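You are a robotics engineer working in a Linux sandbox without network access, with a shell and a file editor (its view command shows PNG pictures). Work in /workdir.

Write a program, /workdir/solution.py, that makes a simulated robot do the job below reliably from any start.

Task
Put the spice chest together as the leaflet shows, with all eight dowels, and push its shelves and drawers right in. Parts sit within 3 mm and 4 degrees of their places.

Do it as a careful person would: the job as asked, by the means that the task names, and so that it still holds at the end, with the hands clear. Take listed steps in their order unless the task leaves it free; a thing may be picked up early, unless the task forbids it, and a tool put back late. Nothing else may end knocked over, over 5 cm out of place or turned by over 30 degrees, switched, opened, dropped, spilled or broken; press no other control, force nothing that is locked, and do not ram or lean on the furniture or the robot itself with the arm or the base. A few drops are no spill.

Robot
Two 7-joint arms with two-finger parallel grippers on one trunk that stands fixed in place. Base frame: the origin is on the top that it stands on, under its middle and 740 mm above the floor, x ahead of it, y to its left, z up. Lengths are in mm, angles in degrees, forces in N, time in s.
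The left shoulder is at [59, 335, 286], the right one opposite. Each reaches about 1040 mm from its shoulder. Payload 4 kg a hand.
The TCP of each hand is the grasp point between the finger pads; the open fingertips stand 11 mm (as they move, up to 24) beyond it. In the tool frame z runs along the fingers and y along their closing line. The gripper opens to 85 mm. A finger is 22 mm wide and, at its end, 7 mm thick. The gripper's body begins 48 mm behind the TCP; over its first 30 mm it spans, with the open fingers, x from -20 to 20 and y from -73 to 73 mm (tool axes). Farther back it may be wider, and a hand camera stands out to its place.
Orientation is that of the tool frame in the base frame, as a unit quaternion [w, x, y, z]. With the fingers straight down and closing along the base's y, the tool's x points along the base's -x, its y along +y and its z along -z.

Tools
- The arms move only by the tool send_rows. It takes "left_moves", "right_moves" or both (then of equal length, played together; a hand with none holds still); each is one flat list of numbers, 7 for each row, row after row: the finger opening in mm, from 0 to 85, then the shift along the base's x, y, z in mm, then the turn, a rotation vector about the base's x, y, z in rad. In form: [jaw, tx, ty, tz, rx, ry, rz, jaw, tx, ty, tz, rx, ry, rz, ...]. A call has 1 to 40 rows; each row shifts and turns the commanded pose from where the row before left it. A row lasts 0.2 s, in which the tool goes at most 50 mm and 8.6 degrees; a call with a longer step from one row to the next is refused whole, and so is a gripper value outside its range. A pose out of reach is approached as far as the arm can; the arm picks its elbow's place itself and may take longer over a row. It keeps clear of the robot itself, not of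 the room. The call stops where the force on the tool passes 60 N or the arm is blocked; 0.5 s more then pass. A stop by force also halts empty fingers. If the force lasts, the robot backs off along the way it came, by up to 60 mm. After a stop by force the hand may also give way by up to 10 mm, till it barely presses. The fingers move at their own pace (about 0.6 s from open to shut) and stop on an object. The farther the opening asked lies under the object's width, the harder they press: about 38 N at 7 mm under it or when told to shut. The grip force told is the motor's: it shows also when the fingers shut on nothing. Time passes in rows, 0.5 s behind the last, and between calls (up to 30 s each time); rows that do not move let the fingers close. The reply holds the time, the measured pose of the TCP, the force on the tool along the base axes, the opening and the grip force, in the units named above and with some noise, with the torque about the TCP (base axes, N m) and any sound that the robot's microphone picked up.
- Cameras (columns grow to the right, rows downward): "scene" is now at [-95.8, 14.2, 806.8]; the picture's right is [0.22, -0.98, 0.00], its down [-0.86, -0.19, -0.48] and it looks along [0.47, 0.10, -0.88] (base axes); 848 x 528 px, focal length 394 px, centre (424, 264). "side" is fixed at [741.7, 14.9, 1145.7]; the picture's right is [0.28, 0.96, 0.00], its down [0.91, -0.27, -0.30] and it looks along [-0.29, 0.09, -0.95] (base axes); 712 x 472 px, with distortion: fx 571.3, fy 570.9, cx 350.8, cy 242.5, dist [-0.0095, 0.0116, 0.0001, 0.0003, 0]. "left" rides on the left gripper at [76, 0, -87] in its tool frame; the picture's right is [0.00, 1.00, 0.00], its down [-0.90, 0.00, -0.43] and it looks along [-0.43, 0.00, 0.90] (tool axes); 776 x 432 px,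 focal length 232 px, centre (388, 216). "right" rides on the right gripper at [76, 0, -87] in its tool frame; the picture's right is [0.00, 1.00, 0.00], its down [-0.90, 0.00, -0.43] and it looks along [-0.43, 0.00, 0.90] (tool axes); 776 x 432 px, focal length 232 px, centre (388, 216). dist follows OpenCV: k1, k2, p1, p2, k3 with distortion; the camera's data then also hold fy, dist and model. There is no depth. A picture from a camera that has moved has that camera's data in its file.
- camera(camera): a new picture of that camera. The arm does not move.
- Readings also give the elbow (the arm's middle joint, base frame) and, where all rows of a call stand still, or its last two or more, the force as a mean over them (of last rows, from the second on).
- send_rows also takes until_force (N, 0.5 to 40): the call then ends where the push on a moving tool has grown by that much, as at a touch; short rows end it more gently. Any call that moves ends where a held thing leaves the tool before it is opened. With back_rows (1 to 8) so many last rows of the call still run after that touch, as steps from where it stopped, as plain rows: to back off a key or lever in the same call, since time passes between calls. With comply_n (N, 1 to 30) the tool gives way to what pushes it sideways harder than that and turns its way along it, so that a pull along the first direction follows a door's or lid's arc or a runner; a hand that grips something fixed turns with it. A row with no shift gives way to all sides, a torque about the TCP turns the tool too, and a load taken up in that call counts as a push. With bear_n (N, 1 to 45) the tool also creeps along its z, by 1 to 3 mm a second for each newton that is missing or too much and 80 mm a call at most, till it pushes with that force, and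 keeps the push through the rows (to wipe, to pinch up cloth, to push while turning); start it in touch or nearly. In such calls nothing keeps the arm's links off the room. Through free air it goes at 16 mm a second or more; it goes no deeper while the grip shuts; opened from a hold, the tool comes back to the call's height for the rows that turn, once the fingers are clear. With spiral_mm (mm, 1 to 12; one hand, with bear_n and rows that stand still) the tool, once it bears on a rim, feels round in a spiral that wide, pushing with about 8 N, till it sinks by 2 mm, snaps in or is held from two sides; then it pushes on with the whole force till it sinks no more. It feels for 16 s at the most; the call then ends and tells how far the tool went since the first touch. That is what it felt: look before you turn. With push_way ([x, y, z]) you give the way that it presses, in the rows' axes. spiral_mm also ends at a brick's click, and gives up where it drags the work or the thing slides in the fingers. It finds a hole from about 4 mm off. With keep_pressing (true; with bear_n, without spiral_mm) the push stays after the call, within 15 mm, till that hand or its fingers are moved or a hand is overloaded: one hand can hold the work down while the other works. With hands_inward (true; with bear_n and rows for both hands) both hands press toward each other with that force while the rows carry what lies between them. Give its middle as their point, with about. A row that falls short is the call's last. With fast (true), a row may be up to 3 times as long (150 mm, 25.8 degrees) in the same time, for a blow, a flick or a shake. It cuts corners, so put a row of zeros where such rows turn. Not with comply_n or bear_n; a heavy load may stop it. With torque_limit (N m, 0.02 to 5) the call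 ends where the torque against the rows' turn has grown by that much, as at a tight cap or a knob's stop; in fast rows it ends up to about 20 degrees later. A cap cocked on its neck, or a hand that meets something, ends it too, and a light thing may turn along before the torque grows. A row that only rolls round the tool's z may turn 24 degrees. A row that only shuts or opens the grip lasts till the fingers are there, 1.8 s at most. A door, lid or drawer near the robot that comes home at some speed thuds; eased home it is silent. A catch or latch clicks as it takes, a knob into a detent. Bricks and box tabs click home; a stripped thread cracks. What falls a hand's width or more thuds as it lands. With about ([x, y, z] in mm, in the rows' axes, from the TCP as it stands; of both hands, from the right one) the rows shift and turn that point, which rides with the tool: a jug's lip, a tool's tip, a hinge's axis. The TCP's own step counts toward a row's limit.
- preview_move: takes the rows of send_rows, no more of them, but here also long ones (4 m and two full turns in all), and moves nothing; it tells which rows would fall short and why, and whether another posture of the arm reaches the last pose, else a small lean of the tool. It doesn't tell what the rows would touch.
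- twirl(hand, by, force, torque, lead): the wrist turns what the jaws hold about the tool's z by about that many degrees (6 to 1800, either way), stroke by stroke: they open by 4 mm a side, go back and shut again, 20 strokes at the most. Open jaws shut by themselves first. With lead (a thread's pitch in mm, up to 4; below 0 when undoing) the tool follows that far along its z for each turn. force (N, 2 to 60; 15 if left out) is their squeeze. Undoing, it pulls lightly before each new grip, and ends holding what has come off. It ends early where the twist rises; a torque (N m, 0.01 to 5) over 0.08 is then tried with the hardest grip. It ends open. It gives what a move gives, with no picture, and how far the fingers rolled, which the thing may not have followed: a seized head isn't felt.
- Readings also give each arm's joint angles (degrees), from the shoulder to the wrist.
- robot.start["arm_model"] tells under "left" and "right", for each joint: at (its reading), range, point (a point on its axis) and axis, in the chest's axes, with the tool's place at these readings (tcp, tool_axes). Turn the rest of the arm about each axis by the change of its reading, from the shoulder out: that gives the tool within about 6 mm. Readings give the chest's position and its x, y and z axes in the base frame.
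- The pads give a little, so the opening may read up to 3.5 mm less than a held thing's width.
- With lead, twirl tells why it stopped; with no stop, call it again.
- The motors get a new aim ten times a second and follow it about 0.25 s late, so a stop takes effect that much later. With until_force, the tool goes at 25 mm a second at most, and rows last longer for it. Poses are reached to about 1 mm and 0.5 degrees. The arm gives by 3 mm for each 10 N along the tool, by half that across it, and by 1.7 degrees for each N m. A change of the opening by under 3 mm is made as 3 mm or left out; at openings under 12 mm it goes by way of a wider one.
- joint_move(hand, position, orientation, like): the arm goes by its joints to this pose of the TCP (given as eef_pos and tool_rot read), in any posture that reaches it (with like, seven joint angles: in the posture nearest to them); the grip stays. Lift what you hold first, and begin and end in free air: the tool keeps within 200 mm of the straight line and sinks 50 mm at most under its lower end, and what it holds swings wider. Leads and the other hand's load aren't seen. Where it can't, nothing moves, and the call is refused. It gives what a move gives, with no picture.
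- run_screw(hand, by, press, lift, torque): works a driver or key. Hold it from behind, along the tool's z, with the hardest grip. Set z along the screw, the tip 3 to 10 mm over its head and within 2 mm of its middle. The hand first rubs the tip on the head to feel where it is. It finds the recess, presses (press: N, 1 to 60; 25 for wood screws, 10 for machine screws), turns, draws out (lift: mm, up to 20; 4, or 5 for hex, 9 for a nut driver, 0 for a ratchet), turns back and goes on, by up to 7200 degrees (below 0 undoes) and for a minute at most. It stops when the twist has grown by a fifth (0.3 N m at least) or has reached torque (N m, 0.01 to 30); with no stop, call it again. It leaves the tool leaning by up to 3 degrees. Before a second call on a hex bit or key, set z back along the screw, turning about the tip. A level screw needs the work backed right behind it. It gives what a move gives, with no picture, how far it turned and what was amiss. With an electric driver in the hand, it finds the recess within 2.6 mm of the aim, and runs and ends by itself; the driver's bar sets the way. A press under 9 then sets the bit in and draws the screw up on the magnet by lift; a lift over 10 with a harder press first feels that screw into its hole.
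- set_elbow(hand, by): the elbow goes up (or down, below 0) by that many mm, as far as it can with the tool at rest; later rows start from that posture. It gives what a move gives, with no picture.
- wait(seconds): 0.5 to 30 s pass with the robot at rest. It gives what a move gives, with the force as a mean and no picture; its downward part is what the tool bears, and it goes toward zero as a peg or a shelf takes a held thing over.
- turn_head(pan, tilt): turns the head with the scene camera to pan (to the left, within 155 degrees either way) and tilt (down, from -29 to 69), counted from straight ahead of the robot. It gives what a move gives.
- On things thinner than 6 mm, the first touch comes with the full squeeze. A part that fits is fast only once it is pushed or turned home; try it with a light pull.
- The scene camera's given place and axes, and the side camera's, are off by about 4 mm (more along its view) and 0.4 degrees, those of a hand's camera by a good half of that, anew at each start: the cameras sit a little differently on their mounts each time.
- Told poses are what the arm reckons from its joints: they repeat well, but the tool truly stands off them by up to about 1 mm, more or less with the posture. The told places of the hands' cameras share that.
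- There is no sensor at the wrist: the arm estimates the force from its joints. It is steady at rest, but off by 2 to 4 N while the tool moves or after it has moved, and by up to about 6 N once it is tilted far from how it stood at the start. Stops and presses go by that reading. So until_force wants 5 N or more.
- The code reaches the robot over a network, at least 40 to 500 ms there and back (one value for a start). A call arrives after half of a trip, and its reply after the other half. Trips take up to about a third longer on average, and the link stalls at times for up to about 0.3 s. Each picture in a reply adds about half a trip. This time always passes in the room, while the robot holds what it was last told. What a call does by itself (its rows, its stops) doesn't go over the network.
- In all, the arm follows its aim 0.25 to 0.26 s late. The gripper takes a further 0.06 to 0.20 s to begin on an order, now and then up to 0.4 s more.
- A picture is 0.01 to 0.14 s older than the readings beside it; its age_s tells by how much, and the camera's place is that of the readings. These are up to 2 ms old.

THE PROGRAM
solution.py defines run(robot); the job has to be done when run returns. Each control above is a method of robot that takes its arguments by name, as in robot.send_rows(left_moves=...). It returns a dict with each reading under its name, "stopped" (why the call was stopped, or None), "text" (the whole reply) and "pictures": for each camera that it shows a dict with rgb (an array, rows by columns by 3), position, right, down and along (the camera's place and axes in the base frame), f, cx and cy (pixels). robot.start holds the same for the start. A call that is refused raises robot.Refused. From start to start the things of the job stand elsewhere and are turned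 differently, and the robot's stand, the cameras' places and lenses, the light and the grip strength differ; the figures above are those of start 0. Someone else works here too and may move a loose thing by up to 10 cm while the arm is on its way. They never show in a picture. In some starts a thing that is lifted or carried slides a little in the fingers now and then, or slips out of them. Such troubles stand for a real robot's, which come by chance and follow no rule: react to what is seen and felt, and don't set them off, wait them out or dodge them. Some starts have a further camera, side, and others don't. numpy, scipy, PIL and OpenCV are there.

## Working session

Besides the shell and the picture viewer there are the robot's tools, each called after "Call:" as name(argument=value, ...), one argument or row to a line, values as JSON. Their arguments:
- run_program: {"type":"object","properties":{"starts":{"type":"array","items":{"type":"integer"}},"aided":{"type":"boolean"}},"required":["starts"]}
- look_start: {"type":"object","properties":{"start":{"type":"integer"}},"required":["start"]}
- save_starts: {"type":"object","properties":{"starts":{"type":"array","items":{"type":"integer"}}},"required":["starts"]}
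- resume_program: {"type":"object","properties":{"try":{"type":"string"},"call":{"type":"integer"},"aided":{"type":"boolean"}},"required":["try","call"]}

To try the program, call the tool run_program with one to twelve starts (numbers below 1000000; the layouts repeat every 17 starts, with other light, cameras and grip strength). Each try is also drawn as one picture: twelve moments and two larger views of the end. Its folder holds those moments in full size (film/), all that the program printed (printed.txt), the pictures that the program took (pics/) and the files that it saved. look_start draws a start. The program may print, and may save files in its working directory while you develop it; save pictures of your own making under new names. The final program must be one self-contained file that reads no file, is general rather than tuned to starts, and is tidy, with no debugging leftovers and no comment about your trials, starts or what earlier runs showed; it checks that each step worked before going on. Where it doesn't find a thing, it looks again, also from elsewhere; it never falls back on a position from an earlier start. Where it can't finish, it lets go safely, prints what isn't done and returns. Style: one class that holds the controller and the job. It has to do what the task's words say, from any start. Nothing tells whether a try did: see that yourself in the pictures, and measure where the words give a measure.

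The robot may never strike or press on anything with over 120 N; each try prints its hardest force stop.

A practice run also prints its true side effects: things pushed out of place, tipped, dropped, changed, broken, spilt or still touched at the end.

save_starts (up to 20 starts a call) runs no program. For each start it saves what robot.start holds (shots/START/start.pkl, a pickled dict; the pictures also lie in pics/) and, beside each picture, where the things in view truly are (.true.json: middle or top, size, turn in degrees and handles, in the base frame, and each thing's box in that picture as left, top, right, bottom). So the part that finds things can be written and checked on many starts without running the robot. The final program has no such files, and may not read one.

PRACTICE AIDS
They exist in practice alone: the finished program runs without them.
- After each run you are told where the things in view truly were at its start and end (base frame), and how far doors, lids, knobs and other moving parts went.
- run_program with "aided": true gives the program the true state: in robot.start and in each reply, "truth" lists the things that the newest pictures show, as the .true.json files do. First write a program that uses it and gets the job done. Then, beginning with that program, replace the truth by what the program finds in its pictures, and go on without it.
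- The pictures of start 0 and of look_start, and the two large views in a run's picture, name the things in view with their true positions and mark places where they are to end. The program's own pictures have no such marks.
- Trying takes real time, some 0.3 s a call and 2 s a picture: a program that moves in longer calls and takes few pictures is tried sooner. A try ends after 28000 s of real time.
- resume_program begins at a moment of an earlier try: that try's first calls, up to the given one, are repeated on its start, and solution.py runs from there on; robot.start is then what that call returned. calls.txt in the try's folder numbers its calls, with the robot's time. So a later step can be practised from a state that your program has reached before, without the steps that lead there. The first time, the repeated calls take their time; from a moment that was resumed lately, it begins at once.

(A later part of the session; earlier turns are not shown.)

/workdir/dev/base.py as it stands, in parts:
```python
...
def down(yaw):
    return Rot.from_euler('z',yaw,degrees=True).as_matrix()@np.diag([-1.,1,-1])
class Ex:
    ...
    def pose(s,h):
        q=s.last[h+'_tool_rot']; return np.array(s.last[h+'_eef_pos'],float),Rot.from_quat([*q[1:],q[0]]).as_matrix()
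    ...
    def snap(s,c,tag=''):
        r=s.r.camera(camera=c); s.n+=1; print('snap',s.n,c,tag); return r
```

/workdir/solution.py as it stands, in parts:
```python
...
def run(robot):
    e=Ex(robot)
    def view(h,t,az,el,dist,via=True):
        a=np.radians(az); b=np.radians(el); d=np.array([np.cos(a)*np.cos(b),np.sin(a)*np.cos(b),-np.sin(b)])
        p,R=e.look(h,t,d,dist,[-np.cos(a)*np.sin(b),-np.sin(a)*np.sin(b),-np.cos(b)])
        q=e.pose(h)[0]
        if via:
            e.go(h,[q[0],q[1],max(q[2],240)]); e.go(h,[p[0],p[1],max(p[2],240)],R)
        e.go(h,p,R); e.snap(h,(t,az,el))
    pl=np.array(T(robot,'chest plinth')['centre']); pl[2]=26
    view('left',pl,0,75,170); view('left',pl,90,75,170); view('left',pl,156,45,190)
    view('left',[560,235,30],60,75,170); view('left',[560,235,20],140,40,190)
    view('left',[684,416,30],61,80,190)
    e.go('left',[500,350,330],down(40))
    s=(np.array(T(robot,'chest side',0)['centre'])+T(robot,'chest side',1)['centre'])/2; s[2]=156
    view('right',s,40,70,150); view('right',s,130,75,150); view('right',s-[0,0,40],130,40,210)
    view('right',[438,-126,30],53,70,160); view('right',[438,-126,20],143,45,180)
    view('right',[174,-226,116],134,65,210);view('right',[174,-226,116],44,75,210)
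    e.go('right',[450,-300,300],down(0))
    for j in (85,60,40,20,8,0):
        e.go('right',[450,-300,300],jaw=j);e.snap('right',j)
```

View /tmp/a.png

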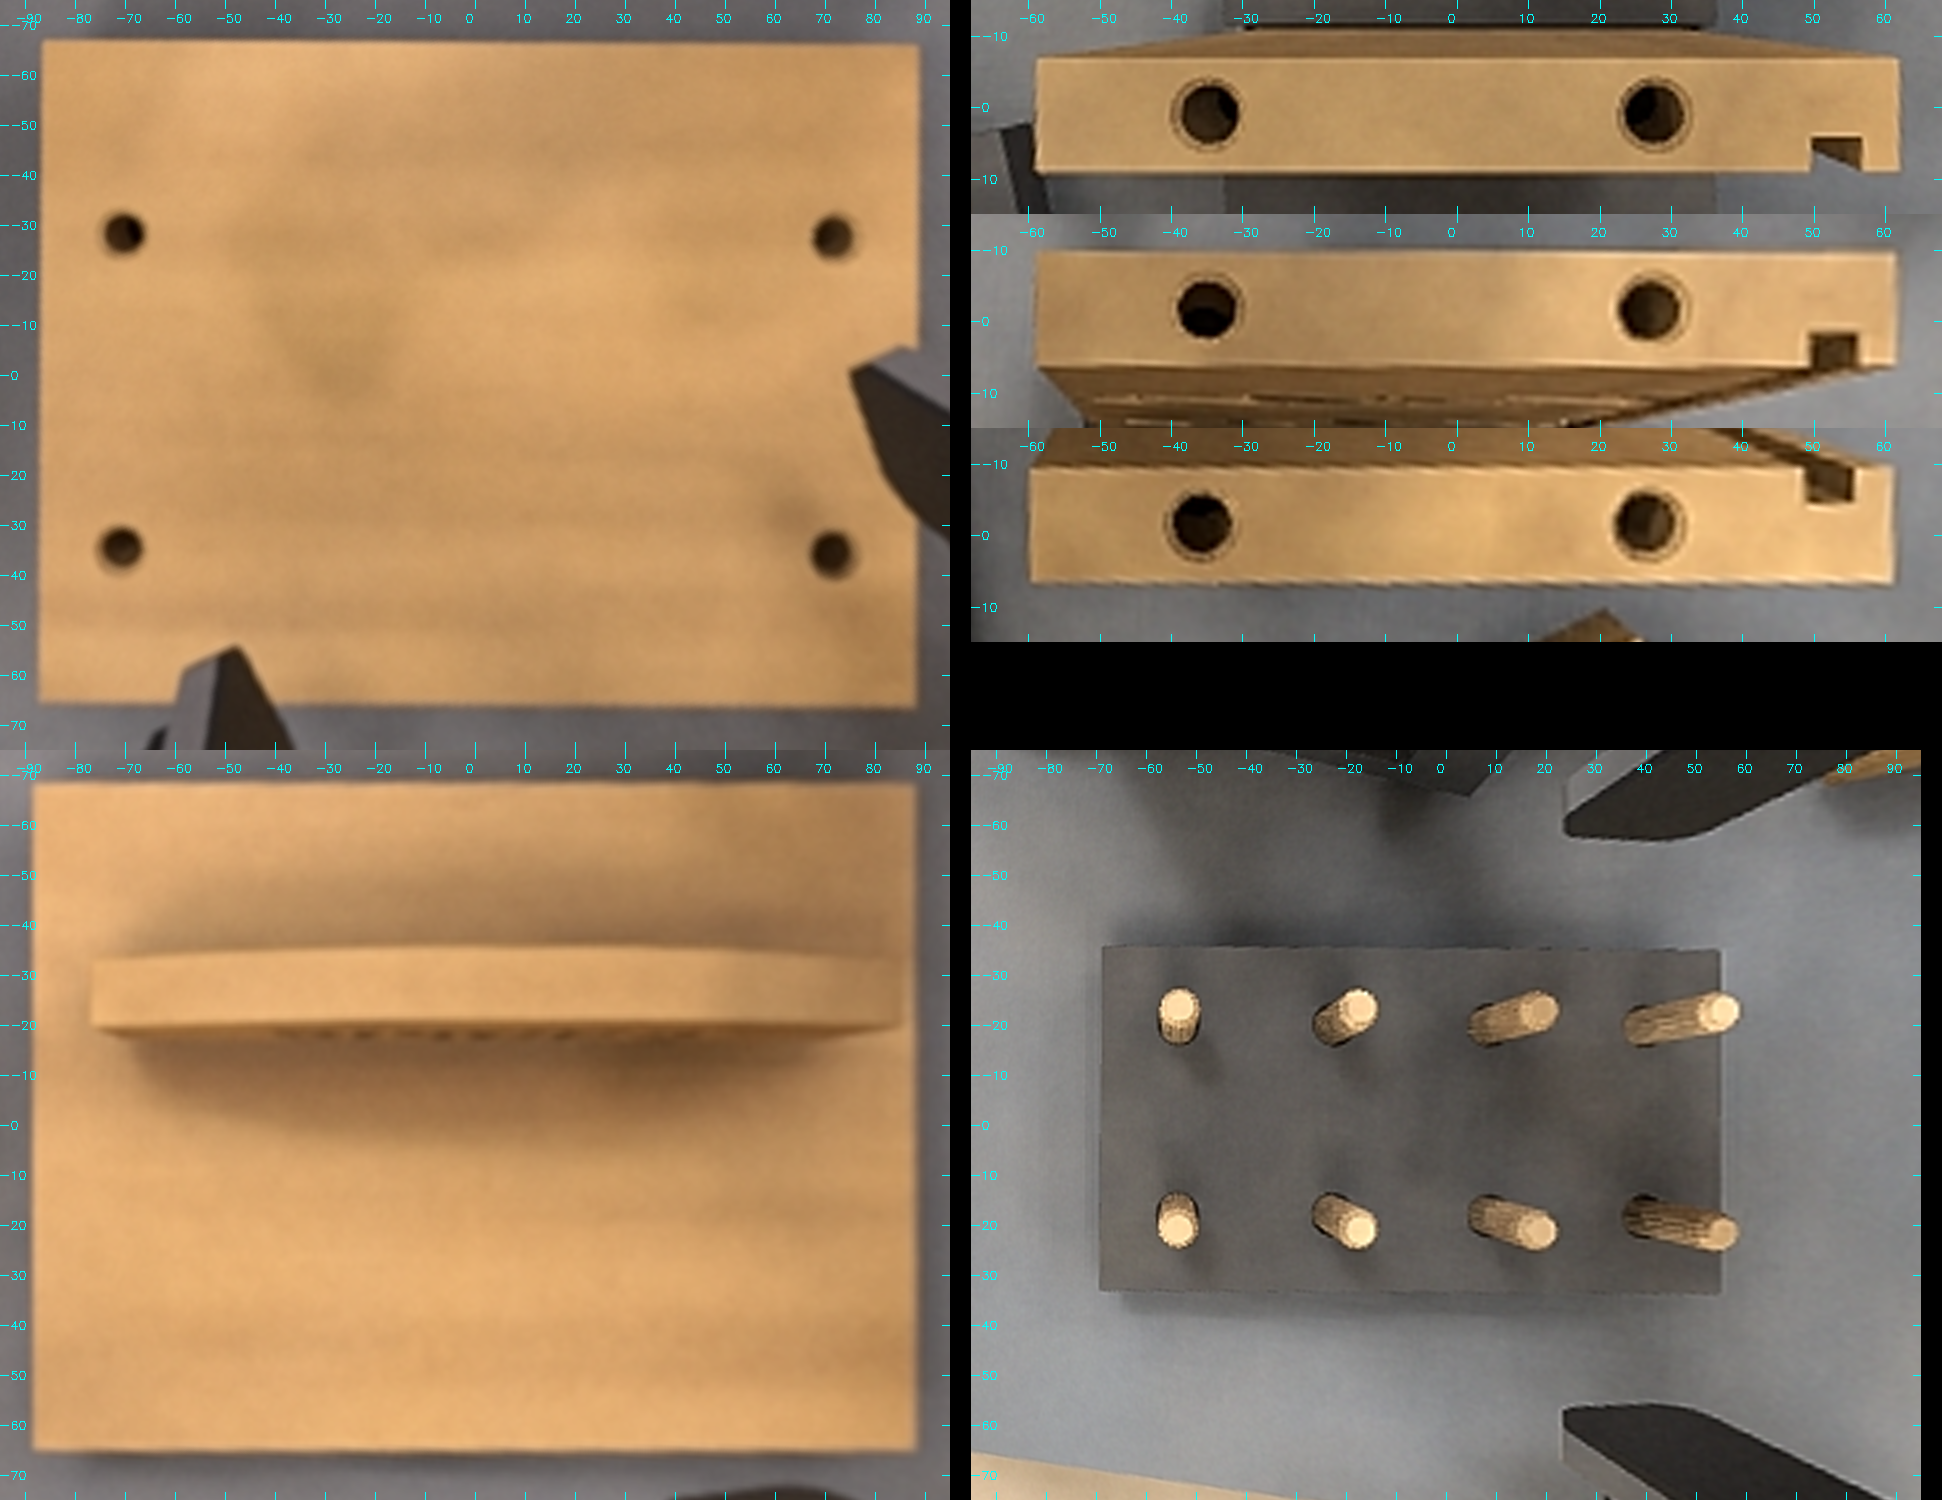

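```bash
cd /workdir; cat >> dev/base.py <<'E'
    def T(s,name,i=0): return [t for t in s.last['truth'] if t['name']==name][i]
    def rep(s,h,tag=''):
        r=s.last
        extra=[l for l in r['text'].split('\n') if not l.startswith(('left_','right_','chest ','head ','clock','left joints','right joints'))]
        print(tag,h[0],r[h+'_eef_pos'],'F',r[h+'_wrist_force'],'T',r[h+'_ft_torque'],'op',r[h+'_opening'],r[h+'_finger_force'],r['stopped'],extra)
    def rel(s,h,d,n=1,jaw=None,w=(0,0,0),still=0,tag='',**k):
        if jaw is not None: s.jaw[h]=jaw
        rows=[float(x) for x in [s.jaw[h],*(np.array(d)/n),*(np.array(w)/n)]]*n+[float(s.jaw[h]),0,0,0,0,0,0]*still
        s.last=s.r.send_rows(**{h+'_moves':rows},**k); s.rep(h,tag or 'rel'); return s.last
    def to(s,h,p,R=None,jaw=None,step=45,ang=8,tag='to',**k):
        if R is None: R=s.pose(h)[1]
        rows=s.rows(h,p,R,jaw,step,ang)
        for i in range(0,len(rows),280):
            s.last=s.r.send_rows(**{h+'_moves':rows[i:i+280]},**k)
            if s.last['stopped']: break
        print(tag,h[0],np.round(np.array(s.last[h+'_eef_pos'])-p,1),round(np.degrees(Rot.from_matrix(s.pose(h)[1]@R.T).magnitude()),2),s.last[h+'_joint angles'],s.last[h+'_wrist_force'],s.last['stopped'])
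    def show(s,*names):
        for t in s.last['truth']:
            if t['name'] in names: print('   ',t['name'],t['centre'],t['yaw'],t['tilt'],t['foot_top_z'])
def axes(yaw):
    a=np.radians(yaw); return np.array([np.cos(a),np.sin(a),0]),np.array([-np.sin(a),np.cos(a),0])
Z=np.array([0,0,1.])
E
cat > /tmp/body.py <<'E'
def run(robot):
    e=Ex(robot); h='right'
    e.to('left',[520,380,330],down(30))
    pl=e.T('chest plinth'); X,Y=axes(pl['yaw']); C=np.array([*pl['centre'][:2],0])
    for k,(hx,hy) in enumerate([(-70,-35),(70,-35),(70,27),(-70,27)]):
        d=np.array(e.T('fluted dowel',k)['centre']); d[2]=0
        e.to(h,d+Z*230,down(53),jaw=24)
        e.to(h,d+Z*90); e.to(h,d+Z*55,step=10)
        e.rel(h,[0,0,0],jaw=0,tag='grip')
        e.rel(h,[0,0,30],3,still=2,tag='lift'); 
        if k==0: e.snap(h,'held dowel')
        e.to(h,d+Z*200)
        H=C+X*hx+Y*hy
        e.to(h,H+Z*200,down(66)); e.to(h,H+Z*90);e.to(h,H+Z*78,step=4)
        if k==0:
            e.snap(h,'above hole')
            for i in range(14): e.rel(h,[0,0,-2],1,still=2,tag='down')
        elif k==1:
            e.rel(h,[0,0,-30],15,until_force=8,tag='uf8')
            e.rel(h,[0,0,-25],15,until_force=25,tag='uf25')
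        elif k==2:
            e.rel(h,[0,0,0],10,bear_n=35,spiral_mm=4,tag='spiral')
        else:
            e.rel(h,[0,0,0],15,bear_n=40,tag='bear')
        e.snap(h,'in')
        e.last=robot.wait(seconds=.5); e.rep(h,'wait');e.show('chest plinth'); print(e.T('fluted dowel',k))
        e.rel(h,[0,0,0],jaw=24,tag='open'); e.to(h,H+Z*230)
        e.last=robot.camera(camera='scene'); print(e.T('fluted dowel',k))
E
cat dev/base.py /tmp/body.py > solution.py
```

```text
(no output)
```

Call:
run_program(
  starts=[1],
  aided=true,
)

```text
start 1: the program crashed; ended at 40 s after 31 calls; force stops 0; side effects: none; picture: runs/004_start1/film.png
truly, at the start (base frame, mm): chest plinth middle [413.0, 121.0, 13.0], turned 66.0 degrees; chest side middle [265.0, -74.0, 82.0], turned 40.0 degrees; chest side middle [320.0, -27.0, 82.0], turned -140.0 degrees; chest back middle [131.0, -182.0, 82.0], turned 44.0 degrees; chest shelf middle [214.0, -268.0, 62.0], turned 44.0 degrees; chest shelf middle [174.0, -226.0, 62.0], turned 44.0 degrees; fluted dowel middle [423.0, -183.0, 26.0], turned 53.0 degrees; fluted dowel middle [445.0, -154.0, 26.0], turned 53.0 degrees; fluted dowel middle [467.0, -125.0, 26.0], turned 53.0 degrees; fluted dowel middle [488.0, -96.0, 26.0], turned 53.0 degrees; fluted dowel middle [388.0, -156.0, 26.0], turned 53.0 degrees; fluted dowel middle [410.0, -127.0, 26.0], turned 53.0 degrees; fluted dowel middle [431.0, -99.0, 26.0], turned 53.0 degrees; fluted dowel middle [453.0, -70.0, 26.0], turned 53.0 degrees; chest top middle [684.0, 416.0, 27.0], turned 61.0 degrees; spice drawer middle [786.0, 210.0, 21.0], turned -57.0 degrees
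truly, at the end (base frame, mm): chest plinth middle [413.0, 121.0, 13.0], turned 66.0 degrees; chest side middle [265.0, -74.0, 82.0], turned 40.0 degrees; chest side middle [320.0, -27.0, 82.0], turned -140.0 degrees; chest back middle [131.0, -182.0, 82.0], turned 44.0 degrees; chest shelf middle [214.0, -268.0, 62.0], turned 44.0 degrees; chest shelf middle [174.0, -226.0, 62.0], turned 44.0 degrees; fluted dowel middle [417.0, 44.0, 38.0], turned 65.0 degrees; fluted dowel middle [445.0, -154.0, 26.0], turned 53.0 degrees; fluted dowel middle [467.0, -125.0, 26.0], turned 53.0 degrees; fluted dowel middle [488.0, -96.0, 26.0], turned 53.0 degrees; fluted dowel middle [388.0, -156.0, 26.0], turned 53.0 degrees; fluted dowel middle [410.0, -127.0, 26.0], turned 53.0 degrees; fluted dowel middle [431.0, -99.0, 26.0], turned 53.0 degrees; fluted dowel middle [453.0, -70.0, 26.0], turned 53.0 degrees; chest top middle [684.0, 416.0, 27.0], turned 61.0 degrees; spice drawer middle [786.0, 210.0, 21.0], turned -57.0 degrees

down r [416.0, 42.9, 74.1] F [0.2, 2.2, 2.7] T [-0.26, 0.02, 0.27] op 8.0 37.8 None []
down r [416.2, 43.2, 72.1] F [-0.2, 2.2, 2.5] T [-0.23, -0.03, 0.27] op 8.0 38.1 None []
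down r [416.7, 43.3, 70.3] F [-1.2, 2.1, 2.7] T [-0.29, -0.13, 0.26] op 8.0 37.6 None []
down r [416.6, 43.3, 70.1] F [-1.7, 1.1, 6.4] T [-0.32, -0.07, 0.26] op 8.0 37.9 None []
down r [416.6, 43.4, 70.1] F [-2.4, 0.2, 10.4] T [-0.37, -0.06, 0.26] op 8.0 37.8 None []
down r [416.8, 43.8, 69.8] F [-2.6, 0.2, 13.0] T [-0.33, -0.13, 0.23] op 8.0 38.5 None []
down r [417.1, 44.5, 69.1] F [-2.6, 0.2, 14.5] T [-0.24, -0.15, 0.17] op 8.0 37.9 None []
down r [417.3, 45.1, 68.1] F [-2.7, -0.3, 16.9] T [-0.21, -0.18, 0.18] op 8.0 37.9 None []
down r [417.2, 45.1, 67.1] F [-1.9, -0.2, 18.8] T [-0.2, -0.15, 0.19] op 8.0 38.1 None []
down r [417.7, 45.3, 65.7] F [-3.0, 0.8, 19.9] T [-0.3, -0.12, 0.19] op 8.0 37.8 None []
down r [417.5, 45.5, 64.3] F [-1.4, 1.0, 19.8] T [-0.33, -0.04, 0.2] op 8.0 38.4 None []
down r [417.4, 45.5, 61.5] F [-1.5, 1.4, 19.5] T [-0.31, -0.04, 0.19] op 8.0 38.2 None []
down r [417.5, 45.9, 59.9] F [-1.5, 1.2, 19.6] T [-0.27, 0.0, 0.22] op 8.0 37.5 None []
snap 3 right in
wait r [417.5, 45.9, 59.9] F [-1.4, 1.3, 19.7] T [-0.29, 0.01, 0.21] op 8.0 37.8 None []
    chest plinth [413.0, 121.0, 13.0] 66.0 0 [0.0, 26.0]
{'name': 'fluted dowel', 'centre': [417.0, 44.0, 38.0], 'size': [8.0, 8.0, 35.0], 'yaw': 65.0, 'tilt': 6, 'foot_top_z': [20.0, 55.0]}
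open r [417.5, 45.8, 59.7] F [-0.2, 1.9, 2.6] T [-0.25, -0.09, 0.21] op 24.3 0.0 None []
to r [ -0.6  -2.2 -10.4] 0.68 [11.9, 52.5, -75.4, 78.4, 50.6, 85.8, 162.5] [-0.9, 1.0, 2.6] None
{'name': 'fluted dowel', 'centre': [417.0, 44.0, 38.0], 'size': [8.0, 8.0, 35.0], 'yaw': 65.0, 'tilt': 6, 'foot_top_z': [20.0, 55.0]}
Traceback (most recent call last):
  File "solution.py", line 61, in run
    e.to(h,d+Z*230,down(53),jaw=24)
    ~~~~^^^^^^^^^^^^^^^^^^^^^^^^^^^
  File "solution.py", line 44, in to
    rows=s.rows(h,p,R,jaw,step,ang)
  File "solution.py", line 13, in rows
    p0,R0=s.pose(h)
          ~~~~~~^^^
  File "solution.py", line 11, in pose
    q=s.last[h+'_tool_rot']; return np.array(s.last[h+'_eef_pos'],float),Rot.from_quat([*q[1:],q[0]]).as_matrix()
      ~~~~~~^^^^^^^^^^^^^^^
KeyError: 'right_tool_rot'
```

```bash
cd /workdir; cut -c1-260 $(ls -d runs/* | tail -1)/printed.txt
```

```text
to l [-0.1 -0.9  1.1] 0.26 [-22.7, 23.3, -26.0, 75.1, 10.2, 84.0, 147.5] [-0.5, -0.3, 0.1] None
to r [-0.5  0.2 -0.7] 0.26 [-27.4, 44.9, -87.4, 101.5, 45.9, 80.0, 164.0] [1.5, -1.2, 0.2] None
to r [-0.6 -0.3  0.2] 0.39 [-21.6, 55.4, -74.0, 113.0, 61.1, 64.6, 153.1] [1.1, -0.3, 1.8] None
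to r [0.3 0.5 0.4] 0.0 [-19.7, 58.3, -69.9, 114.4, 65.9, 61.1, 150.2] [1.8, -0.4, 1.6] None
grip r [423.8, -182.7, 55.6] F [1.6, 0.1, 1.5] T [-0.07, 0.15, 0.18] op 8.0 37.7 None []
lift r [423.5, -183.0, 85.4] F [-0.3, 0.8, -0.6] T [-0.06, -0.17, -0.05] op 8.0 37.7 None []
snap 1 right held dowel
to r [ 0.6 -0.2  0.1] 0.0 [-26.3, 47.0, -84.8, 104.1, 48.4, 76.7, 162.0] [0.9, 1.4, -0.6] None
to r [-0.6 -0.   0. ] 0.14 [12.1, 54.2, -75.0, 79.7, 51.9, 84.2, 161.0] [1.1, 0.1, 1.9] None
to r [0.3 0.1 0.3] 0.0 [12.6, 62.2, -69.1, 87.7, 59.8, 72.8, 155.5] [0.8, -0.1, 2.4] None
to r [-0.5  0.4 -0.1] 0.0 [12.8, 63.1, -68.2, 88.3, 60.7, 71.5, 154.9] [0.5, 2.1, 3.0] None
snap 2 right above hole
down r [416.2, 43.0, 76.2] F [0.3, 2.2, 3.0] T [-0.24, 0.11, 0.18] op 8.0 37.8 None []
down r [416.0, 42.9, 74.1] F [0.2, 2.2, 2.7] T [-0.26, 0.02, 0.27] op 8.0 37.8 None []
down r [416.2, 43.2, 72.1] F [-0.2, 2.2, 2.5] T [-0.23, -0.03, 0.27] op 8.0 38.1 None []
down r [416.7, 43.3, 70.3] F [-1.2, 2.1, 2.7] T [-0.29, -0.13, 0.26] op 8.0 37.6 None []
down r [416.6, 43.3, 70.1] F [-1.7, 1.1, 6.4] T [-0.32, -0.07, 0.26] op 8.0 37.9 None []
down r [416.6, 43.4, 70.1] F [-2.4, 0.2, 10.4] T [-0.37, -0.06, 0.26] op 8.0 37.8 None []
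down r [416.8, 43.8, 69.8] F [-2.6, 0.2, 13.0] T [-0.33, -0.13, 0.23] op 8.0 38.5 None []
down r [417.1, 44.5, 69.1] F [-2.6, 0.2, 14.5] T [-0.24, -0.15, 0.17] op 8.0 37.9 None []
down r [417.3, 45.1, 68.1] F [-2.7, -0.3, 16.9] T [-0.21, -0.18, 0.18] op 8.0 37.9 None []
down r [417.2, 45.1, 67.1] F [-1.9, -0.2, 18.8] T [-0.2, -0.15, 0.19] op 8.0 38.1 None []
down r [417.7, 45.3, 65.7] F [-3.0, 0.8, 19.9] T [-0.3, -0.12, 0.19] op 8.0 37.8 None []
down r [417.5, 45.5, 64.3] F [-1.4, 1.0, 19.8] T [-0.33, -0.04, 0.2] op 8.0 38.4 None []
down r [417.4, 45.5, 61.5] F [-1.5, 1.4, 19.5] T [-0.31, -0.04, 0.19] op 8.0 38.2 None []
down r [417.5, 45.9, 59.9] F [-1.5, 1.2, 19.6] T [-0.27, 0.0, 0.22] op 8.0 37.5 None []
snap 3 right in
wait r [417.5, 45.9, 59.9] F [-1.4, 1.3, 19.7] T [-0.29, 0.01, 0.21] op 8.0 37.8 None []
    chest plinth [413.0, 121.0, 13.0] 66.0 0 [0.0, 26.0]
{'name': 'fluted dowel', 'centre': [417.0, 44.0, 38.0], 'size': [8.0, 8.0, 35.0], 'yaw': 65.0, 'tilt': 6, 'foot_top_z': [20.0, 55.0]}
open r [417.5, 45.8, 59.7] F [-0.2, 1.9, 2.6] T [-0.25, -0.09, 0.21] op 24.3 0.0 None []
to r [ -0.6  -2.2 -10.4] 0.68 [11.9, 52.5, -75.4, 78.4, 50.6, 85.8, 162.5] [-0.9, 1.0, 2.6] None
{'name': 'fluted dowel', 'centre': [417.0, 44.0, 38.0], 'size': [8.0, 8.0, 35.0], 'yaw': 65.0, 'tilt': 6, 'foot_top_z': [20.0, 55.0]}
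Traceback (most recent call last):
  File "solution.py", line 61, in run
    e.to(h,d+Z*230,down(53),jaw=24)
    ~~~~^^^^^^^^^^^^^^^^^^^^^^^^^^^
  File "solution.py", line 44, in to
    rows=s.rows(h,p,R,jaw,step,ang)
  File "solution.py", line 13, in rows
    p0,R0=s.pose(h)
          ~~~~~~^^^
  File "solution.py", line 11, in pose
    q=s.last[h+'_tool_rot']; return np.array(s.last[h+'_eef_pos'],float),Rot.from_quat([*q[1:],q[0]]).as_matrix()
      ~~~~~~^^^^^^^^^^^^^^^
KeyError: 'right_tool_rot'
```

```bash
cd /workdir; python3 - <<'E'
s=open('dev/base.py').read()
s=s.replace("r=s.r.camera(camera=c); s.n+=1; print('snap',s.n,c,tag); return r","r=s.r.camera(camera=c); s.n+=1; print('snap',s.n,c,tag); s.last=dict(s.last,truth=r.get('truth')); return r")
s=s.replace("print(tag,h[0],r[h+'_eef_pos'],'F'","print(tag,h[0],r['clock'],r[h+'_eef_pos'],np.round(np.degrees(Rot.from_matrix(s.pose(h)[1]@s.Rc.get(h,np.eye(3)).T).as_rotvec()),1),'F'")
s=s.replace("s.n=0","s.n=0; s.Rc={}")
s=s.replace("        rows=s.rows(h,p,R,jaw,step,ang)\n        for i in range(0,len(rows),280):\n            s.last=s.r.send_rows(**{h+'_moves':rows[i:i+280]},**k)\n            if s.last['stopped']: break\n        print(tag","        rows=s.rows(h,p,R,jaw,step,ang); s.Rc[h]=R\n        for i in range(0,len(rows),280):\n            s.last=s.r.send_rows(**{h+'_moves':rows[i:i+280]},**k)\n            if s.last['stopped']: break\n        print(tag")
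s=s.replace("if R is None: R=s.pose(h)[1]\n        rows=s.rows(h,p,R,jaw,step,ang); s.Rc","if R is None: R=s.Rc.get(h,s.pose(h)[1])\n        rows=s.rows(h,p,R,jaw,step,ang); s.Rc")
open('dev/base.py','w').write(s)
E
cat > /tmp/body.py <<'E'
def run(robot):
    e=Ex(robot); h='right'
    e.to('left',[520,380,330],down(30))
    pl=e.T('chest plinth'); X,Y=axes(pl['yaw']); C=np.array([*pl['centre'][:2],0])
    for k,(hx,hy) in enumerate([(-70,-35),(70,-35),(70,27),(-70,27)]):
        d=np.array(e.T('fluted dowel',k)['centre']); d[2]=0
        e.to(h,d+Z*230,down(53),jaw=24)
        e.to(h,d+Z*90); e.to(h,d+Z*55,step=10)
        e.rel(h,[0,0,0],jaw=0,tag='grip')
        e.to(h,d+Z*200)
        H=C+X*hx+Y*hy
        e.to(h,H+Z*200,down(66)); e.to(h,H+Z*90);e.to(h,H+Z*76,step=4)
        if k==0:
            for i in range(14):
                p,R=e.pose(h); dd=H-p; 
                e.rel(h,[dd[0]*.8,dd[1]*.8,-3],1,w=Rot.from_matrix(down(66)@R.T).as_rotvec()*.8,still=2,tag='down')
                if e.last[h+'_wrist_force'][2]>45: break
        elif k==1:
            e.rel(h,[0,0,-30],15,until_force=8,tag='uf8')
            e.rel(h,[0,0,-40],15,until_force=30,tag='uf30')
        elif k==2:
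            e.rel(h,[0,0,0],10,bear_n=35,spiral_mm=4,tag='spiral')
        else:
            e.rel(h,[0,0,0],15,bear_n=40,tag='bear')
        e.last=robot.wait(seconds=.5); e.rep(h,'wait');e.snap(h,'in');e.show('chest plinth'); print(e.T('fluted dowel',k))
        e.rel(h,[0,0,0],jaw=24,tag='open'); e.rel(h,[0,0,40],2,tag='up40'); e.to(h,H+Z*230)
        e.snap(h); print(e.T('fluted dowel',k))
E
cat dev/base.py /tmp/body.py > solution.py
```

```text
(no output)
```

Call:
run_program(
  starts=[1],
  aided=true,
)

```text
start 1: the program ran to its end; ended at 119 s after 75 calls; force stops 0; side effects: none; picture: runs/005_start1/film.png
truly, at the start (base frame, mm): chest plinth middle [413.0, 121.0, 13.0], turned 66.0 degrees; chest side middle [265.0, -74.0, 82.0], turned 40.0 degrees; chest side middle [320.0, -27.0, 82.0], turned -140.0 degrees; chest back middle [131.0, -182.0, 82.0], turned 44.0 degrees; chest shelf middle [214.0, -268.0, 62.0], turned 44.0 degrees; chest shelf middle [174.0, -226.0, 62.0], turned 44.0 degrees; fluted dowel middle [423.0, -183.0, 26.0], turned 53.0 degrees; fluted dowel middle [445.0, -154.0, 26.0], turned 53.0 degrees; fluted dowel middle [467.0, -125.0, 26.0], turned 53.0 degrees; fluted dowel middle [488.0, -96.0, 26.0], turned 53.0 degrees; fluted dowel middle [388.0, -156.0, 26.0], turned 53.0 degrees; fluted dowel middle [410.0, -127.0, 26.0], turned 53.0 degrees; fluted dowel middle [431.0, -99.0, 26.0], turned 53.0 degrees; fluted dowel middle [453.0, -70.0, 26.0], turned 53.0 degrees; chest top middle [684.0, 416.0, 27.0], turned 61.0 degrees; spice drawer middle [786.0, 210.0, 21.0], turned -57.0 degrees
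truly, at the end (base frame, mm): chest plinth middle [412.0, 120.0, 13.0], turned 66.0 degrees; chest side middle [265.0, -74.0, 82.0], turned 40.0 degrees; chest side middle [320.0, -27.0, 82.0], turned -140.0 degrees; chest back middle [131.0, -182.0, 82.0], turned 44.0 degrees; chest shelf middle [214.0, -268.0, 62.0], turned 44.0 degrees; chest shelf middle [174.0, -226.0, 62.0], turned 44.0 degrees; fluted dowel middle [415.0, 42.0, 37.0], turned 60.0 degrees; fluted dowel middle [473.0, 171.0, 37.0], turned 66.0 degrees; fluted dowel middle [416.0, 195.0, 32.0], turned 64.0 degrees; fluted dowel middle [376.0, 25.0, 4.0], turned -162.0 degrees; fluted dowel middle [388.0, -156.0, 26.0], turned 53.0 degrees; fluted dowel middle [409.0, -128.0, 26.0], turned 53.0 degrees; fluted dowel middle [431.0, -99.0, 26.0], turned 53.0 degrees; fluted dowel middle [453.0, -70.0, 26.0], turned 53.0 degrees; chest top middle [684.0, 416.0, 27.0], turned 61.0 degrees; spice drawer middle [786.0, 210.0, 21.0], turned -57.0 degrees
rom two sides; the commanded pose is now the measured one']
wait r 88.6 [416.5, 195.8, 50.2] [-0.2  0.   0.2] F [-1.9, -0.6, 3.4] T [-0.2, 0.07, 0.28] op 8.0 37.6 None []
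snap 5 right in
    chest plinth [412.0, 119.0, 13.0] 66.0 0 [0.0, 26.0]
{'name': 'fluted dowel', 'centre': [416.0, 195.0, 32.0], 'size': [8.0, 8.0, 35.0], 'yaw': 64.0, 'tilt': 3, 'foot_top_z': [14.0, 50.0]}
open r 89.9 [417.6, 195.6, 49.8] [-0.2  0.   0.2] F [-1.0, 0.9, 1.6] T [-0.23, -0.09, 0.15] op 24.3 0.1 None []
up40 r 91.1 [416.7, 196.3, 90.0] [-0.2  0.   0.2] F [-0.7, 0.2, 0.2] T [-0.14, -0.12, 0.02] op 24.3 0.0 None []
to r [ 0.5 -0.2 -0.6] 0.24 [38.2, 63.4, -73.9, 41.6, 60.6, 99.9, 167.7] [0.0, 0.4, 1.5] None
snap 6 right 
{'name': 'fluted dowel', 'centre': [416.0, 195.0, 32.0], 'size': [8.0, 8.0, 35.0], 'yaw': 64.0, 'tilt': 3, 'foot_top_z': [14.0, 50.0]}
to r [-0.2  1.1  0.1] 0.37 [-9.5, 54.0, -84.1, 83.0, 53.7, 89.0, 161.7] [-0.1, 1.3, 0.8] None
to r [ 0.1 -1.3  0.3] 0.42 [-8.8, 64.1, -75.4, 94.0, 64.3, 75.2, 154.2] [0.0, 1.1, 1.5] None
to r [ 0.1 -0.3  0. ] 0.12 [-8.2, 67.5, -73.4, 95.3, 68.0, 72.8, 152.6] [0.0, 0.4, 1.6] None
grip r 100.9 [488.1, -97.4, 55.2] [-0.2  0.1  0.1] F [0.0, 0.3, 1.6] T [-0.1, -0.04, 0.18] op 8.0 37.5 None []
to r [ 0.1  0.6 -0.6] 0.27 [-9.7, 56.2, -82.5, 86.0, 55.6, 85.8, 160.2] [0.3, 0.1, 0.8] None
to r [ 0.2 -0.1 -0.3] 0.14 [16.1, 55.8, -80.4, 83.6, 54.8, 85.6, 150.5] [1.0, 0.2, 1.2] None
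to r [-0.4 -0.   0.5] 0.14 [16.7, 63.9, -74.1, 91.7, 63.4, 74.8, 144.7] [1.4, 2.1, 1.3] None
to r [0.2 0.3 0.5] 0.14 [17.0, 65.0, -73.0, 92.2, 64.5, 73.5, 144.2] [0.0, 1.4, 0.9] None
bear r 112.4 [359.2, 68.5, 50.2] [-0.2 -0.1  0.1] F [-5.6, -7.7, 40.1] T [-0.6, 0.35, 0.11] op 8.0 37.9 None []
wait r 113.5 [359.2, 68.5, 50.2] [-0.2 -0.1  0.1] F [-5.6, -7.7, 40.1] T [-0.59, 0.36, 0.12] op 8.0 38.0 None []
snap 7 right in
    chest plinth [412.0, 119.0, 13.0] 66.0 0 [0.0, 26.0]
{'name': 'fluted dowel', 'centre': [356.0, 61.0, 39.0], 'size': [8.0, 8.0, 35.0], 'yaw': 54.0, 'tilt': 33, 'foot_top_z': [22.0, 56.0]}
open r 115.3 [359.1, 68.3, 50.1] [-0.1 -0.1  0.1] F [1.1, 3.2, 1.4] T [-0.5, 0.15, 0.05] op 23.6 0.1 None []
up40 r 116.5 [360.7, 68.0, 71.5] [-0.2 -0.1  0.1] F [0.9, 1.2, -0.4] T [-0.2, 0.08, -0.08] op 23.6 0.0 None []
to r [ 0.1  0.2 -1.5] 0.14 [16.7, 53.2, -80.5, 80.4, 52.3, 88.4, 152.7] [0.2, 1.2, 1.5] None
snap 8 right 
{'name': 'fluted dowel', 'centre': [376.0, 25.0, 4.0], 'size': [8.0, 8.0, 35.0], 'yaw': -162.0, 'tilt': 90, 'foot_top_z': [-1.0, 9.0]}
```

```bash
cd /workdir; cut -c1-300 $(ls -d runs/* | tail -1)/printed.txt | grep -v '^to '
```

```text
grip r 8.8 [423.8, -183.0, 54.9] [-0.1  0.1  0.2] F [2.0, 0.0, 1.6] T [-0.04, 0.23, 0.23] op 8.0 37.3 None []
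down r 16.2 [416.3, 43.2, 73.0] [-0.1  0.1  0. ] F [1.3, 0.3, 2.3] T [0.04, 0.16, 0.18] op 8.0 38.0 None []
down r 17.4 [416.6, 43.1, 70.5] [-0.1  0.1  0. ] F [0.7, 0.7, 2.2] T [-0.03, 0.14, 0.18] op 8.0 37.8 None []
down r 18.6 [416.2, 43.0, 69.4] [-0.1 -0.1  0. ] F [-0.4, -0.3, 6.3] T [-0.09, 0.15, 0.16] op 8.0 37.8 None []
down r 19.8 [416.2, 42.9, 69.4] [-0.  -0.2  0. ] F [-0.6, 0.1, 11.4] T [-0.12, 0.17, 0.16] op 8.0 37.9 None []
down r 21.0 [417.3, 43.6, 68.1] [ 0.2 -0.   0.1] F [-2.2, -0.2, 14.5] T [-0.04, 0.11, 0.11] op 8.0 37.6 None []
down r 22.2 [417.0, 44.2, 66.9] [ 0.3 -0.2  0.1] F [-1.7, -0.4, 18.5] T [-0.06, 0.1, 0.11] op 8.0 37.6 None []
down r 23.4 [416.7, 43.9, 64.7] [ 0.4 -0.4  0.1] F [0.0, 2.3, 19.5] T [-0.12, 0.07, 0.14] op 8.0 37.9 None []
down r 24.6 [416.7, 43.8, 61.5] [ 0.1 -0.1  0. ] F [1.1, 2.6, 19.9] T [-0.13, 0.18, 0.23] op 8.0 37.8 None []
down r 25.8 [416.4, 43.0, 59.1] [ 0.1 -0.1  0. ] F [1.2, 3.7, 19.1] T [-0.09, 0.16, 0.2] op 8.0 37.6 None []
down r 27.0 [416.3, 43.0, 55.9] [0.  0.2 0. ] F [-0.6, 3.3, 20.8] T [-0.14, 0.1, 0.19] op 8.0 37.6 None []
down r 28.2 [416.2, 42.9, 53.3] [0.  0.2 0. ] F [-0.6, 3.5, 21.6] T [-0.2, 0.17, 0.19] op 8.0 37.9 None []
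down r 29.4 [416.4, 42.8, 50.8] [0.  0.2 0. ] F [-0.5, 3.0, 21.5] T [-0.17, 0.21, 0.18] op 8.0 38.3 None []
down r 30.6 [416.3, 43.0, 50.1] [0.  0.2 0. ] F [-1.1, 1.6, 26.5] T [-0.21, 0.24, 0.14] op 8.0 37.5 None []
down r 31.8 [416.3, 43.0, 50.1] [0.  0.2 0. ] F [-3.7, -0.2, 32.0] T [-0.23, 0.27, 0.12] op 8.0 37.7 None []
wait r 32.9 [416.3, 43.0, 50.1] [0.  0.2 0. ] F [-3.7, 0.0, 31.9] T [-0.26, 0.25, 0.13] op 8.0 37.4 None []
snap 1 right in
    chest plinth [413.0, 121.0, 13.0] 66.0 0 [0.0, 26.0]
{'name': 'fluted dowel', 'centre': [416.0, 43.0, 36.0], 'size': [8.0, 8.0, 35.0], 'yaw': 60.0, 'tilt': 2, 'foot_top_z': [19.0, 54.0]}
open r 35.2 [415.8, 42.2, 50.1] [-0.1  0.1  0. ] F [1.6, 1.5, 2.5] T [-0.21, 0.23, 0.1] op 23.6 0.0 None []
up40 r 36.2 [416.5, 38.2, 73.8] [-0.5  0.1  0. ] F [1.4, 0.3, 0.3] T [-0.13, 0.28, -0.02] op 23.6 0.0 None []
snap 2 right 
{'name': 'fluted dowel', 'centre': [416.0, 42.0, 37.0], 'size': [8.0, 8.0, 35.0], 'yaw': 60.0, 'tilt': 2, 'foot_top_z': [19.0, 54.0]}
grip r 45.0 [445.8, -154.1, 54.5] [-0.4  0.3  0.1] F [-0.8, 1.7, 3.0] T [-0.26, -0.07, 0.23] op 8.0 37.6 None []
uf8 r 53.4 [473.2, 170.6, 69.8] [0.  0.4 0.1] F [-1.1, 0.0, -1.1] T [-0.12, -0.02, 0.09] op 8.0 37.8 stopped in row 6 (right hand): the force on the tool changed by as much as was asked; the commanded pose now lies on the row's line, as far along as the tool got ["stopped in row 6 (right hand): the 
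uf30 r 57.0 [475.1, 174.5, 50.1] [ 0.3 -0.1  0. ] F [-3.8, -1.7, 27.9] T [-0.24, 0.15, 0.08] op 8.0 37.7 None []
wait r 58.1 [475.1, 174.5, 50.1] [ 0.2 -0.   0. ] F [-3.7, -1.8, 27.9] T [-0.21, 0.16, 0.07] op 8.0 38.1 None []
snap 3 right in
    chest plinth [412.0, 120.0, 13.0] 66.0 0 [0.0, 26.0]
{'name': 'fluted dowel', 'centre': [474.0, 172.0, 37.0], 'size': [8.0, 8.0, 35.0], 'yaw': 66.0, 'tilt': 7, 'foot_top_z': [19.0, 55.0]}
open r 59.7 [475.1, 174.2, 50.0] [ 0.2 -0.  -0.1] F [-0.2, 0.1, 2.2] T [-0.08, 0.02, 0.09] op 24.3 0.1 None []
up40 r 60.7 [473.0, 170.5, 70.0] [-0.2  0.3 -0.1] F [1.7, -0.7, 1.1] T [0.13, 0.28, 0.06] op 24.3 0.0 None []
snap 4 right 
{'name': 'fluted dowel', 'centre': [474.0, 171.0, 37.0], 'size': [8.0, 8.0, 35.0], 'yaw': 66.0, 'tilt': 7, 'foot_top_z': [19.0, 55.0]}
grip r 69.8 [465.6, -125.2, 55.4] [-0.1  0.2 -0. ] F [1.2, 1.3, 2.6] T [-0.23, 0.17, 0.12] op 8.0 37.9 None []
spiral r 87.4 [416.5, 195.8, 50.2] [-0.2  0.   0.2] F [-1.6, -0.3, 3.4] T [-0.2, 0.07, 0.28] op 8.0 37.9 stopped in row 10 (right hand): it sank and bears again, or is held from two sides; the commanded pose is now the measured one ['the right tool went since the first touch: [-0.4, -0.2, -18.5]', '
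wait r 88.6 [416.5, 195.8, 50.2] [-0.2  0.   0.2] F [-1.9, -0.6, 3.4] T [-0.2, 0.07, 0.28] op 8.0 37.6 None []
snap 5 right in
    chest plinth [412.0, 119.0, 13.0] 66.0 0 [0.0, 26.0]
{'name': 'fluted dowel', 'centre': [416.0, 195.0, 32.0], 'size': [8.0, 8.0, 35.0], 'yaw': 64.0, 'tilt': 3, 'foot_top_z': [14.0, 50.0]}
open r 89.9 [417.6, 195.6, 49.8] [-0.2  0.   0.2] F [-1.0, 0.9, 1.6] T [-0.23, -0.09, 0.15] op 24.3 0.1 None []
up40 r 91.1 [416.7, 196.3, 90.0] [-0.2  0.   0.2] F [-0.7, 0.2, 0.2] T [-0.14, -0.12, 0.02] op 24.3 0.0 None []
snap 6 right 
{'name': 'fluted dowel', 'centre': [416.0, 195.0, 32.0], 'size': [8.0, 8.0, 35.0], 'yaw': 64.0, 'tilt': 3, 'foot_top_z': [14.0, 50.0]}
grip r 100.9 [488.1, -97.4, 55.2] [-0.2  0.1  0.1] F [0.0, 0.3, 1.6] T [-0.1, -0.04, 0.18] op 8.0 37.5 None []
bear r 112.4 [359.2, 68.5, 50.2] [-0.2 -0.1  0.1] F [-5.6, -7.7, 40.1] T [-0.6, 0.35, 0.11] op 8.0 37.9 None []
wait r 113.5 [359.2, 68.5, 50.2] [-0.2 -0.1  0.1] F [-5.6, -7.7, 40.1] T [-0.59, 0.36, 0.12] op 8.0 38.0 None []
snap 7 right in
    chest plinth [412.0, 119.0, 13.0] 66.0 0 [0.0, 26.0]
{'name': 'fluted dowel', 'centre': [356.0, 61.0, 39.0], 'size': [8.0, 8.0, 35.0], 'yaw': 54.0, 'tilt': 33, 'foot_top_z': [22.0, 56.0]}
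open r 115.3 [359.1, 68.3, 50.1] [-0.1 -0.1  0.1] F [1.1, 3.2, 1.4] T [-0.5, 0.15, 0.05] op 23.6 0.1 None []
up40 r 116.5 [360.7, 68.0, 71.5] [-0.2 -0.1  0.1] F [0.9, 1.2, -0.4] T [-0.2, 0.08, -0.08] op 23.6 0.0 None []
snap 8 right 
{'name': 'fluted dowel', 'centre': [376.0, 25.0, 4.0], 'size': [8.0, 8.0, 35.0], 'yaw': -162.0, 'tilt': 90, 'foot_top_z': [-1.0, 9.0]}
```

```bash
cd /workdir; cat > dev/base.py <<'E'
import numpy as np, json
from scipy.spatial.transform import Rotation as Rot
CAM_AT=np.array([76.,0,-87]); CAM_AXES=np.array([[0,1,0],[-.9026,0,-.4305],[-.4305,0,.9026]]).T
Z=np.array([0,0,1.])
def unit(v): v=np.asarray(v,float); return v/np.linalg.norm(v)
def rz(yaw): return Rot.from_euler('z',yaw,degrees=True).as_matrix()
def down(yaw): return rz(yaw)@np.diag([-1.,1,-1])
def axes(yaw): R=rz(yaw); return R[:,0],R[:,1]
class Ex:
    def __init__(s,robot):
        s.r=robot; s.last=robot.start; s.truth=robot.start.get('truth')
        s.jaw={h:min(85,robot.start[h+'_opening']) if robot.start[h+'_finger_force']<10 else 0 for h in('left','right')}; s.n=0
        s.cmd={h:s.pose(h) for h in s.jaw}
    def pose(s,h):
        q=s.last[h+'_tool_rot']; return np.array(s.last[h+'_eef_pos'],float),Rot.from_quat([*q[1:],q[0]]).as_matrix()
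    def got(s,r):
        s.last=r; s.truth=r.get('truth',s.truth); return r
    def rep(s,h,tag=''):
        r=s.last; p,R=s.pose(h)
        extra=[l[:110] for l in r['text'].split('\n') if not l.startswith(('left_','right_','chest ','head ','clock','left joints','right joints','stopped'))]
        print(tag,h[0],r['clock'],r[h+'_eef_pos'],np.round(np.degrees(Rot.from_matrix(R@s.cmd[h][1].T).as_rotvec()),1),'F',r[h+'_wrist_force'],'T',r[h+'_ft_torque'],'op',r[h+'_opening'],(r['stopped'] or '')[:90],extra or '')
    def rel(s,h,d=(0,0,0),n=1,jaw=None,w=(0,0,0),still=0,tag='rel',**k):
        if jaw is not None: s.jaw[h]=jaw
        rows=[float(x) for x in [s.jaw[h],*(np.array(d)/n),*(np.array(w)/n)]]*n+[float(s.jaw[h]),0,0,0,0,0,0]*still
        for i in range(0,len(rows),280):
            s.got(s.r.send_rows(**{h+'_moves':rows[i:i+280]},**k))
            if s.last['stopped']: break
        p,R=s.cmd[h]; s.cmd[h]=p+d,Rot.from_rotvec(w).as_matrix()@R
        if s.last['stopped'] or 'bear_n' in k: s.cmd[h]=s.pose(h)[0],s.cmd[h][1]
        if tag: s.rep(h,tag)
        return s.last
    def sync(s,h): s.cmd[h]=s.pose(h)
    def to(s,h,p,R=None,jaw=None,step=45,ang=8,tag='',fine=False,**k):
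        p0,R0=s.cmd[h]
        if R is None: R=R0
        d=np.asarray(p,float)-p0; w=Rot.from_matrix(R@R0.T).as_rotvec()
        n=int(max(1,np.ceil(np.linalg.norm(d)/step),np.ceil(np.degrees(np.linalg.norm(w))/ang)))
        s.rel(h,d,n,jaw,w,tag=tag,**k)
        q,Q=s.pose(h); err=np.linalg.norm(q-p)
        if (err>3 or s.last['stopped']) and not k: s.rep(h,'SHORT %.1f'%err); print(s.last[h+'_joint angles']); s.sync(h)
        if fine:
            for i in range(4):
                q,Q=s.pose(h); d=p-q; w=Rot.from_matrix(R@Q.T).as_rotvec()
                if np.linalg.norm(d)<.4 and np.linalg.norm(w)<.004: break
                s.rel(h,d*.8,1,w=w*.8,tag='')
            s.cmd[h]=np.array(p,float),R
            print('fine',i,np.round(s.pose(h)[0]-p,1),s.last[h+'_joint angles'])
    def look(s,h,target,dirn,dist,up):
        a=unit(dirn); d=-np.asarray(up,float); d=unit(d-a*(d@a)); r=np.cross(d,a)
        R=Rot.from_matrix(np.stack([r,d,a],1)@CAM_AXES.T).as_matrix()
        return np.asarray(target,float)-a*dist-R@CAM_AT,R
    def snap(s,c,tag=''):
        r=s.r.camera(camera=c); s.n+=1; s.truth=r.get('truth',s.truth); print('snap',s.n,c,tag); return r
    def T(s,name,i=0): return [t for t in s.truth if t['name']==name][i]
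    def show(s,*names):
        print('   ',[(t['name'][-6:],[int(v) for v in t['centre']],int(t['yaw']),t['tilt'],t['foot_top_z']) for t in s.truth if t['name'] in names])
    def frame(s,name='chest plinth',i=0):
        t=s.T(name,i); X,Y=axes(t['yaw']); return np.array([*t['centre'][:2],0.]),X,Y,t['yaw']
    def seat(s,h,H,top,R,n=40):
        s.to(h,H+Z*(top+24+12),R); s.rel(h,jaw=0,tag=''); s.to(h,H+Z*(top+24+4),fine=True)
        s.rel(h,n=12,bear_n=n,tag='press'); s.rel(h,Z*45,2,tag=''); s.sync(h)
E
cat > /tmp/body.py <<'E'
def run(robot):
    e=Ex(robot); h='right'
    e.to('left',[520,380,330],down(30))
    e.got(robot.set_elbow(hand=h,by=80)); print(e.last['text'])
    for k,(hx,hy) in enumerate([(-70,-35),(70,-35),(70,27),(-70,27)]):
        C,X,Y,yaw=e.frame()
        d=np.array(e.T('fluted dowel',k)['centre']); d[2]=0
        e.to(h,d+Z*230,down(53),jaw=24)
        e.to(h,d+Z*80); e.to(h,d+Z*54,step=10,fine=True)
        e.rel(h,jaw=0,tag='grip')
        e.to(h,d+Z*200)
        H=C+X*hx+Y*hy
        e.to(h,H+Z*200,down(66)); e.to(h,H+Z*76,fine=True)
        e.rel(h,-Z*12,6,until_force=5,tag='touch')
        if k<2: e.rel(h,n=10,bear_n=30,spiral_mm=3,tag='spiral')
        else: e.rel(h,n=15,bear_n=28,tag='bear')
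        e.show('chest plinth'); print(e.T('fluted dowel',k))
        e.rel(h,jaw=20,tag='open'); e.rel(h,Z*50,2,tag='up'); e.sync(h)
        e.seat(h,H,53,down(66))
        e.to(h,H+Z*200); e.snap(h); print(e.T('fluted dowel',k));e.show('chest plinth')
    for k,sx in ((1,1),(0,-1)):
        S,_,SY,syaw=e.frame('chest side',k); C,X,Y,yaw=e.frame()
        S=S+axes(40)[1]*-5
        e.to(h,S+Z*260,down(130),jaw=40); e.to(h,S+Z*152,fine=True); e.rel(h,jaw=0,tag='grip side')
        e.to(h,S+Z*180,step=10); e.to(h,S+Z*330 if k==0 else S+Z*230,tag='lifted'); e.snap(h,'held side');e.show('chest side')
        H=C+X*70*sx+Y*-4
        e.to(h,H+Z*e.cmd[h][0][2],down(yaw+90)); e.to(h,H+Z*192,fine=True); e.snap(h,'over');e.show('chest side')
        e.rel(h,-Z*16,8,until_force=5,tag='touch')
        if k==1: e.rel(h,n=15,bear_n=30,tag='bear')
        else: e.rel(h,n=10,bear_n=30,spiral_mm=3,tag='spiral')
        e.show('chest side','chest plinth')
        e.rel(h,jaw=40,tag='open'); e.rel(h,Z*70,2,tag='up'); e.sync(h);e.show('chest side','chest plinth')
        top=e.T('chest side',k)['foot_top_z'][1]
        e.seat(h,H,top,down(yaw+90),45)
        e.to(h,H+Z*280); e.snap(h);e.show('chest side','chest plinth','fluted dowel')
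E
cat dev/base.py /tmp/body.py > solution.py
cat > dev/out.sh <<'E'
#!/bin/bash
cd /workdir; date; d=$(ls -d runs/* | tail -1); echo $d; cut -c1-${1:-260} $d/printed.txt
E
chmod +x dev/out.sh
```

```text
(no output)
```

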